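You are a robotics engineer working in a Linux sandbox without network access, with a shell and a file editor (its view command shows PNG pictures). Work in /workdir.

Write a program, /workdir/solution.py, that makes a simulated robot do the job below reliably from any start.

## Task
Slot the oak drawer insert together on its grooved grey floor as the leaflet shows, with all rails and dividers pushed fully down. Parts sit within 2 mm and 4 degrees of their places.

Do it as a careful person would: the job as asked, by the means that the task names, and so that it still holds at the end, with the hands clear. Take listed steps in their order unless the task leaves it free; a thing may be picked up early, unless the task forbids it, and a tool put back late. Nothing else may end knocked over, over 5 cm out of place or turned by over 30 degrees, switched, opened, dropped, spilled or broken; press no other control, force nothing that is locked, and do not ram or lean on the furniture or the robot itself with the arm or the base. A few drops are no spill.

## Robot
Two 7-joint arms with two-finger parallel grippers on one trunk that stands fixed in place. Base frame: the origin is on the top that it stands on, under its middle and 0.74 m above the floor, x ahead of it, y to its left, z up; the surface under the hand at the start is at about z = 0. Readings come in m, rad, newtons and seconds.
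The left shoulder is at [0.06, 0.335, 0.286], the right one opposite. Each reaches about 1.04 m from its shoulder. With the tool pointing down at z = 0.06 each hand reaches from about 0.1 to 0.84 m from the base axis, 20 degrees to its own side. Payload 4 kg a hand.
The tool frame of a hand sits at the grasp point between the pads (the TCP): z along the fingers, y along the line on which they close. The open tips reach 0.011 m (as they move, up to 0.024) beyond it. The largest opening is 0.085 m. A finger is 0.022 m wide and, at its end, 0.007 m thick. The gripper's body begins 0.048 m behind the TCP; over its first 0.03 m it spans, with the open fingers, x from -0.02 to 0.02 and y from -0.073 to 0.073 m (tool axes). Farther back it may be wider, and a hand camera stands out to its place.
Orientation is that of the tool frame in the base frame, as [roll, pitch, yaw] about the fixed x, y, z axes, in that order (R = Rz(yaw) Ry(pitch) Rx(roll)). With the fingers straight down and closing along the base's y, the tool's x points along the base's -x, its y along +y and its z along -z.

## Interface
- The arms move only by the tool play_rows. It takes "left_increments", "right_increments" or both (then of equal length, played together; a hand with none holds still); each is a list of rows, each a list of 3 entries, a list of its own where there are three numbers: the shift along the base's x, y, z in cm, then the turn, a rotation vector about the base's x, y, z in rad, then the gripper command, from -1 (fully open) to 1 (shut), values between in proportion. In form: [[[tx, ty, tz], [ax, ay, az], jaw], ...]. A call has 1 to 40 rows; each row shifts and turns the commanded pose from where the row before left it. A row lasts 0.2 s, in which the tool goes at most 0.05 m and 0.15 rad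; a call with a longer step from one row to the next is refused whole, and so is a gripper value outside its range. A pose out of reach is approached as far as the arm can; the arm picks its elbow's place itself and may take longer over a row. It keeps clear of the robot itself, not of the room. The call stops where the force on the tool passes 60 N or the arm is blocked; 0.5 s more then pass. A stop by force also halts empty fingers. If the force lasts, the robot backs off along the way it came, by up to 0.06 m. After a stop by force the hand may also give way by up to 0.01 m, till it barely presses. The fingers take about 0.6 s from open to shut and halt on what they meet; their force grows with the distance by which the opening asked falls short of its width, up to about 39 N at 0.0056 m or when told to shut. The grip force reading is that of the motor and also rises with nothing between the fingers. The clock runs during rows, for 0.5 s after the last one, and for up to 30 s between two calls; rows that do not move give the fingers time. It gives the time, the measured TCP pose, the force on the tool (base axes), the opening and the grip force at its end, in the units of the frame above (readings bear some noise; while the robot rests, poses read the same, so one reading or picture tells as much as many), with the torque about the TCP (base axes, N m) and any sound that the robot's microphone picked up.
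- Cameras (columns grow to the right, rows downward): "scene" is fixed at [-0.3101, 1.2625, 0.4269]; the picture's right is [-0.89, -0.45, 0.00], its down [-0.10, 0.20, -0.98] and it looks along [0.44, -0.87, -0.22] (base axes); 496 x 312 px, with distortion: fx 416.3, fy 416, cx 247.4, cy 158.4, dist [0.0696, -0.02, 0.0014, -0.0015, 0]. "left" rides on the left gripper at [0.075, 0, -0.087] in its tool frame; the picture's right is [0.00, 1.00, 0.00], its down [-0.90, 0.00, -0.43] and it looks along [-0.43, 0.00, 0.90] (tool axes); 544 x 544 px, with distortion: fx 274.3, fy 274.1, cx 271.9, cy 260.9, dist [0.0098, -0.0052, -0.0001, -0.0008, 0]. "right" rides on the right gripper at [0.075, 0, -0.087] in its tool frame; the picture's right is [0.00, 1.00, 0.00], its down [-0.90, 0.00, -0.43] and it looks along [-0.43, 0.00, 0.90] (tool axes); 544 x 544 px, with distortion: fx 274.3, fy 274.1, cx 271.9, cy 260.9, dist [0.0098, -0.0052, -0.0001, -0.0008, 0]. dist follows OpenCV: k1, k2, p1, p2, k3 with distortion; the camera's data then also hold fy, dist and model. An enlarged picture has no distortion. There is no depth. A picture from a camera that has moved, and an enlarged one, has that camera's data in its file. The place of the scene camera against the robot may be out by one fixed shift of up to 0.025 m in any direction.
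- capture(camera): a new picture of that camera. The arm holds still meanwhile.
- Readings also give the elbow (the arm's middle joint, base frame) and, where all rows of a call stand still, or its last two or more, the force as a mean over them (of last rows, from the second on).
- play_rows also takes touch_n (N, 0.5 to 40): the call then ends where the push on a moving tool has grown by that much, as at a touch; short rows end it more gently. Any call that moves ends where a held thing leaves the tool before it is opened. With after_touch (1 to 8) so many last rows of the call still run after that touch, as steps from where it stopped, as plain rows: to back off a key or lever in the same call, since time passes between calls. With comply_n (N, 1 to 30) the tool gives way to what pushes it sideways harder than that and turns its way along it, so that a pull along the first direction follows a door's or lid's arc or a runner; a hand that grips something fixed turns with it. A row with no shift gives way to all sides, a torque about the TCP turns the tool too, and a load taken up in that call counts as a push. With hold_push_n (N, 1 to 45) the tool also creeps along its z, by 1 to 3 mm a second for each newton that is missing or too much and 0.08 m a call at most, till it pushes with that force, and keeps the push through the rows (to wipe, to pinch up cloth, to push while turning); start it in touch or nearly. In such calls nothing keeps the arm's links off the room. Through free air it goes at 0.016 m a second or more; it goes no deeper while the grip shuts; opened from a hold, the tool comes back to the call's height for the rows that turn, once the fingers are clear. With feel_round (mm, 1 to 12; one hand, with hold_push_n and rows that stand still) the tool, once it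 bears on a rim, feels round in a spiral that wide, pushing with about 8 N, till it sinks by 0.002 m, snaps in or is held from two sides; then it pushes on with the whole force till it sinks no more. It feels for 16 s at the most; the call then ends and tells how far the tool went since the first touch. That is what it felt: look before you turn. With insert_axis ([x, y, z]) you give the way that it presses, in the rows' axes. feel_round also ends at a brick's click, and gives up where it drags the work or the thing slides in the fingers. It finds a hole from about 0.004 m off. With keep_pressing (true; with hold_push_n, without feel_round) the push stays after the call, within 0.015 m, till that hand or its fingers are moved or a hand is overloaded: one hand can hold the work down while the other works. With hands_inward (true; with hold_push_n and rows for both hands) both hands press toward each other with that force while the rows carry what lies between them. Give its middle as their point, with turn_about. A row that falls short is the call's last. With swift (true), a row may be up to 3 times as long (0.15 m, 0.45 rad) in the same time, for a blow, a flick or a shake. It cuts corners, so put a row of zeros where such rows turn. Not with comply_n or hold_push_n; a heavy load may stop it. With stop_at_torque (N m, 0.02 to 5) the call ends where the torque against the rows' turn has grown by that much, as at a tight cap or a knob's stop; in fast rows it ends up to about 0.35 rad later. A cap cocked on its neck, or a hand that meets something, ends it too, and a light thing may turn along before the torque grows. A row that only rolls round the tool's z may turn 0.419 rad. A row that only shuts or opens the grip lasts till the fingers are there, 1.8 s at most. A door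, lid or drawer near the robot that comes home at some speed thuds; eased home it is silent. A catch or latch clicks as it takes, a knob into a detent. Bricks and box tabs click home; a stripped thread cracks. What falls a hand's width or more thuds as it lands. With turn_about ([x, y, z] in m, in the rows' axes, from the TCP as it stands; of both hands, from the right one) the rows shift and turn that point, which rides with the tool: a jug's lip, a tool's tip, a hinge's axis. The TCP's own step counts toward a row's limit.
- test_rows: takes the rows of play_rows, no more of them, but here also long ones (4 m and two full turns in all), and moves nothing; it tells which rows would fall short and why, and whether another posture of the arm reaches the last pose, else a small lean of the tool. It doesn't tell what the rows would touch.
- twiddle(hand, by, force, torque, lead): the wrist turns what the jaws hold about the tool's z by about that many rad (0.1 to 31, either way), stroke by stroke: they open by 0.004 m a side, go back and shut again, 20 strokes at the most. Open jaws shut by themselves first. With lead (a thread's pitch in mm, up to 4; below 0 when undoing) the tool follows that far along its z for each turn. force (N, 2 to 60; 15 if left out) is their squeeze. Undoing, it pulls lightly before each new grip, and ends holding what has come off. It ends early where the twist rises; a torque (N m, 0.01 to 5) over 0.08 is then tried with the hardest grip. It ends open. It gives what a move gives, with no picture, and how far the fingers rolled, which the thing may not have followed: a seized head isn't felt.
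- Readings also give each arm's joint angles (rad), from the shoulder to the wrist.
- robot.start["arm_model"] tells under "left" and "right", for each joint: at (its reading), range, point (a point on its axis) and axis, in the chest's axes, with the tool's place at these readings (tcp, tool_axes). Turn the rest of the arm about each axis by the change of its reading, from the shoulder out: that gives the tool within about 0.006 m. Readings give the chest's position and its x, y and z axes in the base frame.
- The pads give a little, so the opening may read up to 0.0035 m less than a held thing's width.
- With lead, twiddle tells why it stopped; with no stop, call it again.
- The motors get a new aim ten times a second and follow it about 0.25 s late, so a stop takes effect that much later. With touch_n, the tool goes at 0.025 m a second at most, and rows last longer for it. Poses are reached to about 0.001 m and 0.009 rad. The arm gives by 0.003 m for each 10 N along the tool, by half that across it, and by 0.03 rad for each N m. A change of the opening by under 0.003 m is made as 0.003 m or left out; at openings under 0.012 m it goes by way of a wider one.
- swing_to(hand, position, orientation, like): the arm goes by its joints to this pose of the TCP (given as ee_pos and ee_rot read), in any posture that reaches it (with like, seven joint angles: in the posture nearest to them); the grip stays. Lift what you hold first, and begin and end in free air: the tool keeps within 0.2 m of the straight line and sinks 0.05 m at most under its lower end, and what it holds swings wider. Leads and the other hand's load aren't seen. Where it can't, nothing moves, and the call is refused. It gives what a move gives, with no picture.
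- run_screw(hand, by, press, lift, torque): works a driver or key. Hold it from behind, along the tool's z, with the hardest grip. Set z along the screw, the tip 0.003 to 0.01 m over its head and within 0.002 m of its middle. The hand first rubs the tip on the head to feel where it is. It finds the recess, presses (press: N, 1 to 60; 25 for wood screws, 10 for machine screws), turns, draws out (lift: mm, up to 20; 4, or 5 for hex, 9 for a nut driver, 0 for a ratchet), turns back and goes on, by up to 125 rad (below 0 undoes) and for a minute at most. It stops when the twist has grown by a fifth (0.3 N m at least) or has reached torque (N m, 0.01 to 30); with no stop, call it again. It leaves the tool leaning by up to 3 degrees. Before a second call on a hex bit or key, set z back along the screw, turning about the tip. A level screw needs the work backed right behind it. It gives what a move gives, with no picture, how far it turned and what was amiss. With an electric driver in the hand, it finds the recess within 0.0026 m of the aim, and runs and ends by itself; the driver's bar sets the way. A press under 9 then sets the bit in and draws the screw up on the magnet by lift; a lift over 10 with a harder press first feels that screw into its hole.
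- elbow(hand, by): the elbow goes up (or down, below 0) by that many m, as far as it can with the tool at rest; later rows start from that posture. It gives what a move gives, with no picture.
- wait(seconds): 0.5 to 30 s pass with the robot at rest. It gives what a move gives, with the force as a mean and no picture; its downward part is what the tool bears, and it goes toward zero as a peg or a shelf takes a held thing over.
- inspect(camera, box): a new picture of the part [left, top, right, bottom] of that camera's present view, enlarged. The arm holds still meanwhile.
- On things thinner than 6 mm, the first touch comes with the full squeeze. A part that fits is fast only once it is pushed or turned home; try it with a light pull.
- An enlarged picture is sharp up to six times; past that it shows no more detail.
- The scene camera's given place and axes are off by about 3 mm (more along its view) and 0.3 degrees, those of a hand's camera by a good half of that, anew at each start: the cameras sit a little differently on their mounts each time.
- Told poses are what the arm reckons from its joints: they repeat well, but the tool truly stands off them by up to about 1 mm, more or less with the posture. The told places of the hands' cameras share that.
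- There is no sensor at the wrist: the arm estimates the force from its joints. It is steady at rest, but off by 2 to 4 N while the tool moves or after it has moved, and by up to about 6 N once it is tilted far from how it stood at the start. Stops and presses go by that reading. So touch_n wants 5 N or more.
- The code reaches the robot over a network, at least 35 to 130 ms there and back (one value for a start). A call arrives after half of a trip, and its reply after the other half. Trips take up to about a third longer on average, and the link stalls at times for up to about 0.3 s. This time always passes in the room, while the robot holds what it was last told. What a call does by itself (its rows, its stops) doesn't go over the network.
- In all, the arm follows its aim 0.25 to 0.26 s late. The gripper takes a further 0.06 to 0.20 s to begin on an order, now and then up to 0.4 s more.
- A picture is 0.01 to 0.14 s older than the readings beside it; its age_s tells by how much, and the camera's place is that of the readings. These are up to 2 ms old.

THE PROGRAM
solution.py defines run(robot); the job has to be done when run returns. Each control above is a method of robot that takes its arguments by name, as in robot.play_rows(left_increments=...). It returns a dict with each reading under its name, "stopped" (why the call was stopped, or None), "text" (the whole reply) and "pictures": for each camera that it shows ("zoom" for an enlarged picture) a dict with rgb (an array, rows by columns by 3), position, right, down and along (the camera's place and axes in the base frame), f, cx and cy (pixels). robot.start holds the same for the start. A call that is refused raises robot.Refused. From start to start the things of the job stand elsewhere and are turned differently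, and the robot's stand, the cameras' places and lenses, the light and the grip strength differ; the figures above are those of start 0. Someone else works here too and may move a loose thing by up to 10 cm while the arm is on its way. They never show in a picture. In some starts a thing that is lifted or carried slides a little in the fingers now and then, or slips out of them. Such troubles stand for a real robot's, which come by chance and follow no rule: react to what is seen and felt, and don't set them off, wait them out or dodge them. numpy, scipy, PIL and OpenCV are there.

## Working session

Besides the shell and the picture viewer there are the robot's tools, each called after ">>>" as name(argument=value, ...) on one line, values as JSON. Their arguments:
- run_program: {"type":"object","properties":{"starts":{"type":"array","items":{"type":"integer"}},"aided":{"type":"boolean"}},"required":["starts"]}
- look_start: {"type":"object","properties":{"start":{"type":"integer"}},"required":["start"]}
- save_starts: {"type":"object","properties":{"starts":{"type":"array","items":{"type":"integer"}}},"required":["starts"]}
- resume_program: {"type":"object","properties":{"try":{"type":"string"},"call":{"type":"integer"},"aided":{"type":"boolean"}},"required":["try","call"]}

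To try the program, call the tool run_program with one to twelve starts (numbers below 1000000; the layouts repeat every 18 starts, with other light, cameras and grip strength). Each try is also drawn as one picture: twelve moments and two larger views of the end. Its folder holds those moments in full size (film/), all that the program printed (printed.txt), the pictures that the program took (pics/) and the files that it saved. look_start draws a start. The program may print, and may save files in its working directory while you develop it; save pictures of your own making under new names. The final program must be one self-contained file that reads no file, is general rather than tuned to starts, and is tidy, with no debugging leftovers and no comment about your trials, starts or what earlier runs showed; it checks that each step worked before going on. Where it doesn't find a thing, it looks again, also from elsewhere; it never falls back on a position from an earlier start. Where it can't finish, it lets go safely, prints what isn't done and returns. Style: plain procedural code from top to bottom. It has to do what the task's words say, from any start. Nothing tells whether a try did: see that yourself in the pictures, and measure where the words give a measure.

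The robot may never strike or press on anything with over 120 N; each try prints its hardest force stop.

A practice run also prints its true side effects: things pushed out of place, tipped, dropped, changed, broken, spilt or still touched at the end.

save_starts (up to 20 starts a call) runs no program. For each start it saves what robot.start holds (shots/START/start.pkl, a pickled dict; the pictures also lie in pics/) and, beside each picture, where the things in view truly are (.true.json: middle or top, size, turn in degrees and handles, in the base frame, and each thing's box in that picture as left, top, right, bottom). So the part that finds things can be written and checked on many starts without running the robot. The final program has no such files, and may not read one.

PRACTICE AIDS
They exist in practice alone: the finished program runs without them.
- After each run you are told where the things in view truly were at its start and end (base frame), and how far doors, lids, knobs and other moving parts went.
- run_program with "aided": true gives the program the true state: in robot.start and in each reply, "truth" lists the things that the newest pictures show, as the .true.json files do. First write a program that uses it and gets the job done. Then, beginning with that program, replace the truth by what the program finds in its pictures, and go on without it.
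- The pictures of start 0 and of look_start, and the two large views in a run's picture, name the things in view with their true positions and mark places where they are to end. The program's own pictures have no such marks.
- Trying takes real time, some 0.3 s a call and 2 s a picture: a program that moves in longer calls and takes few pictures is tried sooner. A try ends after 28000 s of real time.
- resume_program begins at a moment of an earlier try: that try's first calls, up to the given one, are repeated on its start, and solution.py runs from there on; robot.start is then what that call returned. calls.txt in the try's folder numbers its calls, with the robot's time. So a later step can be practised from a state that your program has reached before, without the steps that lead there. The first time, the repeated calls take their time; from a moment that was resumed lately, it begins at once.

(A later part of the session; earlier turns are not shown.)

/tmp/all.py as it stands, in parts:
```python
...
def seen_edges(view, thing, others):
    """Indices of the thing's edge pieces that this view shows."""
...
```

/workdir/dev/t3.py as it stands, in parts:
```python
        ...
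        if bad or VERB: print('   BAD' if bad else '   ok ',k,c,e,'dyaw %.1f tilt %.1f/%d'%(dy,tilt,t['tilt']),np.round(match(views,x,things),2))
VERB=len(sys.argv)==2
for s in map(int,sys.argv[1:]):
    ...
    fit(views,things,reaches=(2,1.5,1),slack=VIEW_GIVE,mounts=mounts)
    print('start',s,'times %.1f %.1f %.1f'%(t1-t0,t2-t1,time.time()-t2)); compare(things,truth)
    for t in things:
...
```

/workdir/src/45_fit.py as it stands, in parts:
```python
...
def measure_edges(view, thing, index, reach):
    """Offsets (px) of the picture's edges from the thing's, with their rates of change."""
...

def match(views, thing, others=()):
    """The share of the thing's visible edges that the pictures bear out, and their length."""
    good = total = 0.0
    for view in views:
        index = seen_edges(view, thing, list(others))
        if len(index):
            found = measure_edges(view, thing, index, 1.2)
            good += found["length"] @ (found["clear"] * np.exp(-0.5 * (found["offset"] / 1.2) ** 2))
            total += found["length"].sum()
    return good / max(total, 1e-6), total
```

```bash
cd /workdir; python3 - <<'EOF'
import re
p='src/45_fit.py'; s=open(p).read()
i=s.index('def match(')
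s=s[:i]+'''def match(views, thing, others=()):
    """The share of the thing's visible edges that the pictures bear out, and their length.

    The share is low if either the lengthwise edges or the other ones are not borne out."""
    good, total = np.zeros(2), np.full(2, 1e-6)
    for view in views:
        index = seen_edges(view, thing, list(others))
        if len(index):
            found = measure_edges(view, thing, index, 1.2)
            group = np.int32(thing["shape"]["fine"]["along"][index, 0])
            hit = found["clear"] * np.exp(-0.5 * (found["offset"] / 1.2) ** 2)
            good += np.bincount(group, found["length"] * hit, 2)
            total += np.bincount(group, found["length"], 2)
    share = good.sum() / total.sum()
    return min(share, 0.1 + ((good + 0.02 * share) / (total + 0.02)).min()), total.sum()
'''
open(p,'w').write(s)
s=open('dev/t3.py').read()
s=s.replace("print('start',s,","print('shares',[(t['kind'][0],round(float(match(views,t,things)[0]),2)) for t in things]); print('start',s,")
s=s.replace("VERB=len","LOG['file']=sys.stdout\nVERB=len")
open('dev/t3.py','w').write(s)
EOF
(OMP_NUM_THREADS=1 python3 dev/t3.py 0 1 2 3 4 5 6 7 8 > /tmp/a.txt 2>&1 &) ; OMP_NUM_THREADS=1 python3 dev/t3.py 9 10 11 12 13 14 15 16 17 > /tmp/b.txt 2>&1; sleep 20; cat /tmp/a.txt /tmp/b.txt | tr -d "'" | cut -c1-260
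```

```text
tried 89 [(l, 0.85, 1.98), (l, 0.81, 1.91), (l, 0.83, 1.88), (l, 0.83, 1.87), (c, 0.84, 1.3), (c, 0.85, 1.17), (c, 0.72, 0.8), (d, 0.89, 0.67), (d, 0.88, 0.52), (d, 0.8, 0.48), (d, 0.88, 0.48)]
shares [(f, 0.89), (c, 0.75), (l, 0.8), (l, 0.77), (c, 0.85), (c, 0.86), (c, 0.84), (l, 0.87), (l, 0.82), (l, 0.84), (l, 0.85), (d, 0.89), (d, 0.89), (d, 0.8), (d, 0.88)]
start 0 times 6.3 4.6 12.8
tried 136 [(l, 0.84, 1.87), (l, 0.91, 1.81), (l, 0.87, 1.73), (l, 0.88, 1.41), (c, 0.83, 0.93), (c, 0.79, 0.81), (c, 0.79, 0.78), (d, 0.81, 0.6), (d, 0.86, 0.51), (d, 0.81, 0.42), (d, 0.8, 0.23)]
shares [(f, 0.89), (c, 0.77), (l, 0.81), (l, 0.62), (c, 0.84), (c, 0.8), (c, 0.8), (l, 0.85), (l, 0.92), (l, 0.87), (l, 0.9), (d, 0.81), (d, 0.86), (d, 0.81), (d, 0.79)]
start 1 times 6.0 5.3 17.5
tried 113 [(l, 0.76, 1.69), (l, 0.75, 1.65), (l, 0.81, 1.58), (l, 0.82, 1.52), (c, 0.87, 1.43), (c, 0.87, 1.13), (c, 0.79, 0.88), (d, 0.84, 0.63), (d, 0.85, 0.58), (d, 0.89, 0.57), (d, 0.88, 0.27)]
shares [(f, 0.86), (c, 0.85), (l, 0.75), (l, 0.59), (c, 0.88), (c, 0.88), (c, 0.88), (l, 0.76), (l, 0.77), (l, 0.81), (l, 0.82), (d, 0.86), (d, 0.86), (d, 0.9), (d, 0.89)]
start 2 times 5.6 3.8 15.6
tried 156 [(l, 0.81, 2.35), (l, 0.82, 1.93), (l, 0.81, 1.92), (l, 0.84, 1.89), (c, 0.84, 1.28), (c, 0.84, 1.2), (c, 0.86, 1.18), (d, 0.87, 0.89), (d, 0.9, 0.85), (d, 0.86, 0.64), (d, 0.84, 0.41)]
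shares [(f, 0.89), (c, 0.81), (l, 0.79), (l, 0.75), (c, 0.85), (c, 0.86), (c, 0.88), (l, 0.82), (l, 0.83), (l, 0.81), (l, 0.84), (d, 0.88), (d, 0.91), (d, 0.87), (d, 0.85)]
start 3 times 5.0 4.3 16.9
tried 68 [(l, 0.8, 1.72), (l, 0.83, 1.7), (l, 0.84, 1.53), (l, 0.76, 1.2), (c, 0.84, 1.03), (c, 0.75, 0.82), (c, 0.76, 0.81), (d, 0.88, 0.74), (d, 0.85, 0.73), (d, 0.85, 0.65), (d, 0.83, 0.49)]
shares [(f, 0.86), (c, 0.77), (l, 0.77), (l, 0.55), (c, 0.86), (c, 0.85), (c, 0.86), (l, 0.8), (l, 0.82), (l, 0.85), (l, 0.76), (d, 0.89), (d, 0.86), (d, 0.86), (d, 0.84)]
start 4 times 5.1 3.5 9.1
   BAD leaflet [0.531 0.088 0.   ] [ 0.988 11.94   5.417] dyaw 0.3 tilt 28.0/0 [0.55 2.1 ]
tried 270 [(l, 0.85, 2.61), (l, 0.87, 2.49), (l, 0.86, 2.31), (l, 0.85, 2.07), (c, 0.84, 1.4), (c, 0.82, 1.3), (c, 0.84, 1.03), (d, 0.9, 0.85), (d, 0.88, 0.78), (d, 0.85, 0.49), (d, 0.87, 0.36)]
shares [(f, 0.89), (c, 0.78), (l, 0.84), (l, 0.76), (c, 0.84), (c, 0.82), (c, 0.83), (l, 0.85), (l, 0.88), (l, 0.87), (l, 0.86), (d, 0.91), (d, 0.88), (d, 0.85), (d, 0.88)]
start 5 times 4.9 4.7 34.4
tried 138 [(l, 0.79, 1.87), (l, 0.76, 1.75), (l, 0.77, 1.6), (l, 0.78, 1.6), (c, 0.88, 0.99), (c, 0.89, 0.93), (c, 0.77, 0.86), (d, 0.9, 0.82), (d, 0.91, 0.7), (d, 0.86, 0.51), (d, 0.94, 0.37)]
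shares [(f, 0.86), (c, 0.81), (l, 0.78), (l, 0.78), (c, 0.88), (c, 0.89), (c, 0.87), (l, 0.79), (l, 0.76), (l, 0.78), (l, 0.79), (d, 0.9), (d, 0.91), (d, 0.87), (d, 0.95)]
start 6 times 5.3 4.8 14.8
tried 269 [(l, 0.84, 2.1), (l, 0.86, 2.05), (l, 0.92, 1.87), (l, 0.85, 1.73), (c, 0.85, 1.2), (c, 0.88, 1.15), (c, 0.87, 1.02), (d, 0.83, 0.59), (d, 0.88, 0.59), (d, 0.9, 0.57), (d, 0.85, 0.39)]
shares [(f, 0.9), (c, 0.8), (l, 0.82), (l, 0.74), (c, 0.86), (c, 0.9), (c, 0.87), (l, 0.84), (l, 0.87), (l, 0.93), (l, 0.86), (d, 0.83), (d, 0.88), (d, 0.91), (d, 0.85)]
start 7 times 5.1 4.3 31.9
tried 301 [(l, 0.81, 2.34), (l, 0.86, 2.09), (l, 0.85, 2.02), (l, 0.76, 1.78), (c, 0.87, 0.73), (c, 0.83, 0.7), (c, 0.81, 0.66), (d, 0.87, 0.65), (d, 0.82, 0.38), (d, 0.85, 0.19), (c, 0.57, 0.14)]
shares [(f, 0.88), (c, 0.8), (l, 0.8), (l, 0.81), (c, 0.87), (c, 0.84), (c, 0.85), (l, 0.81), (l, 0.87), (l, 0.85), (l, 0.77), (d, 0.87), (d, 0.82), (d, 0.88)]
start 8 times 5.7 4.3 32.9
   BAD divider [ 0.574 -0.419  0.032] [-89.893 -23.744   0.137] dyaw 82.7 tilt 0.2/0 [0.88 0.54]
tried 192 [(l, 0.78, 2.16), (l, 0.8, 1.99), (l, 0.81, 1.88), (l, 0.8, 1.75), (c, 0.86, 1.28), (c, 0.83, 1.08), (c, 0.8, 0.95), (d, 0.86, 0.72), (d, 0.85, 0.7), (d, 0.89, 0.58), (d, 0.82, 0.57)]
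shares [(f, 0.87), (c, 0.76), (l, 0.79), (l, 0.75), (c, 0.87), (c, 0.85), (c, 0.83), (l, 0.79), (l, 0.83), (l, 0.83), (l, 0.81), (d, 0.86), (d, 0.85), (d, 0.9), (d, 0.83)]
start 9 times 6.2 5.4 26.4
tried 120 [(l, 0.87, 1.93), (l, 0.84, 1.91), (l, 0.86, 1.71), (l, 0.74, 1.38), (c, 0.83, 1.05), (c, 0.87, 0.99), (c, 0.85, 0.94), (d, 0.86, 0.64), (d, 0.86, 0.61), (d, 0.9, 0.51), (d, 0.81, 0.26)]
shares [(f, 0.89), (c, 0.8), (l, 0.81), (l, 0.6), (c, 0.84), (c, 0.88), (c, 0.85), (l, 0.88), (l, 0.85), (l, 0.87), (l, 0.85), (d, 0.86), (d, 0.87), (d, 0.91), (d, 0.82)]
start 10 times 5.6 4.2 14.1
tried 161 [(l, 0.77, 2.28), (l, 0.81, 1.66), (l, 0.82, 1.62), (l, 0.76, 1.59), (c, 0.82, 1.38), (c, 0.79, 1.18), (c, 0.81, 1.16), (d, 0.78, 0.7), (d, 0.82, 0.63), (d, 0.86, 0.52), (d, 0.78, 0.49)]
shares [(f, 0.83), (c, 0.76), (l, 0.72), (l, 0.78), (c, 0.82), (c, 0.79), (c, 0.78), (l, 0.79), (l, 0.81), (l, 0.82), (l, 0.77), (d, 0.78), (d, 0.83), (d, 0.86), (d, 0.78)]
start 11 times 5.6 5.1 18.3
tried 61 [(l, 0.78, 1.8), (l, 0.73, 1.73), (l, 0.77, 1.69), (l, 0.76, 1.6), (c, 0.73, 0.85), (c, 0.74, 0.84), (c, 0.76, 0.8), (d, 0.88, 0.72), (d, 0.82, 0.65), (d, 0.82, 0.65), (d, 0.8, 0.47)]
shares [(f, 0.82), (c, 0.74), (l, 0.76), (l, 0.76), (c, 0.74), (c, 0.77), (c, 0.78), (l, 0.79), (l, 0.74), (l, 0.79), (l, 0.77), (d, 0.89), (d, 0.82), (d, 0.82), (d, 0.81)]
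start 12 times 4.9 4.5 8.3
tried 102 [(l, 0.89, 2.23), (l, 0.91, 2.13), (l, 0.88, 2.12), (l, 0.87, 1.86), (c, 0.86, 1.16), (c, 0.88, 1.11), (c, 0.84, 0.99), (d, 0.9, 0.72), (d, 0.87, 0.67), (d, 0.88, 0.49), (d, 0.85, 0.43)]
shares [(f, 0.89), (c, 0.83), (l, 0.83), (l, 0.79), (c, 0.87), (c, 0.89), (c, 0.86), (l, 0.89), (l, 0.92), (l, 0.89), (l, 0.88), (d, 0.91), (d, 0.87), (d, 0.89), (d, 0.86)]
start 13 times 4.9 4.0 12.6
tried 265 [(l, 0.85, 2.14), (l, 0.82, 2.02), (l, 0.85, 1.88), (l, 0.85, 1.81), (c, 0.87, 1.34), (c, 0.87, 1.3), (c, 0.85, 1.17), (d, 0.89, 0.79), (d, 0.87, 0.77), (d, 0.87, 0.74), (d, 0.86, 0.53)]
shares [(f, 0.88), (c, 0.79), (l, 0.82), (l, 0.78), (c, 0.87), (c, 0.88), (c, 0.86), (l, 0.86), (l, 0.86), (l, 0.86), (l, 0.87), (d, 0.9), (d, 0.87), (d, 0.88), (d, 0.87)]
start 14 times 5.1 4.9 30.2
tried 101 [(l, 0.84, 1.99), (l, 0.84, 1.82), (l, 0.87, 1.71), (l, 0.87, 1.61), (c, 0.85, 1.42), (c, 0.83, 1.29), (c, 0.84, 1.22), (d, 0.89, 0.99), (d, 0.91, 0.87), (d, 0.91, 0.61), (d, 0.84, 0.58)]
shares [(f, 0.87), (c, 0.8), (l, 0.82), (l, 0.81), (c, 0.87), (c, 0.84), (c, 0.86), (l, 0.84), (l, 0.84), (l, 0.87), (l, 0.87), (d, 0.89), (d, 0.91), (d, 0.91), (d, 0.85)]
start 15 times 5.4 4.9 13.6
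tried 197 [(l, 0.79, 1.78), (l, 0.8, 1.78), (l, 0.81, 1.57), (l, 0.8, 1.56), (c, 0.82, 1.17), (c, 0.84, 1.12), (c, 0.82, 1.07), (d, 0.85, 0.78), (d, 0.85, 0.62), (d, 0.8, 0.44), (d, 0.83, 0.27)]
shares [(f, 0.84), (c, 0.81), (l, 0.77), (l, 0.76), (c, 0.83), (c, 0.84), (c, 0.83), (l, 0.8), (l, 0.81), (l, 0.81), (l, 0.8), (d, 0.85), (d, 0.85), (d, 0.8), (d, 0.84)]
start 16 times 5.2 4.9 22.2
tried 132 [(l, 0.84, 1.93), (l, 0.87, 1.85), (l, 0.92, 1.8), (l, 0.86, 1.61), (c, 0.88, 1.44), (c, 0.87, 1.26), (c, 0.77, 0.94), (d, 0.9, 0.8), (d, 0.87, 0.66), (d, 0.82, 0.46), (d, 0.88, 0.33)]
shares [(f, 0.88), (c, 0.79), (l, 0.81), (l, 0.72), (c, 0.88), (c, 0.88), (c, 0.84), (l, 0.85), (l, 0.88), (l, 0.91), (l, 0.85), (d, 0.91), (d, 0.87), (d, 0.82), (d, 0.88)]
start 17 times 5.5 4.3 19.4
```

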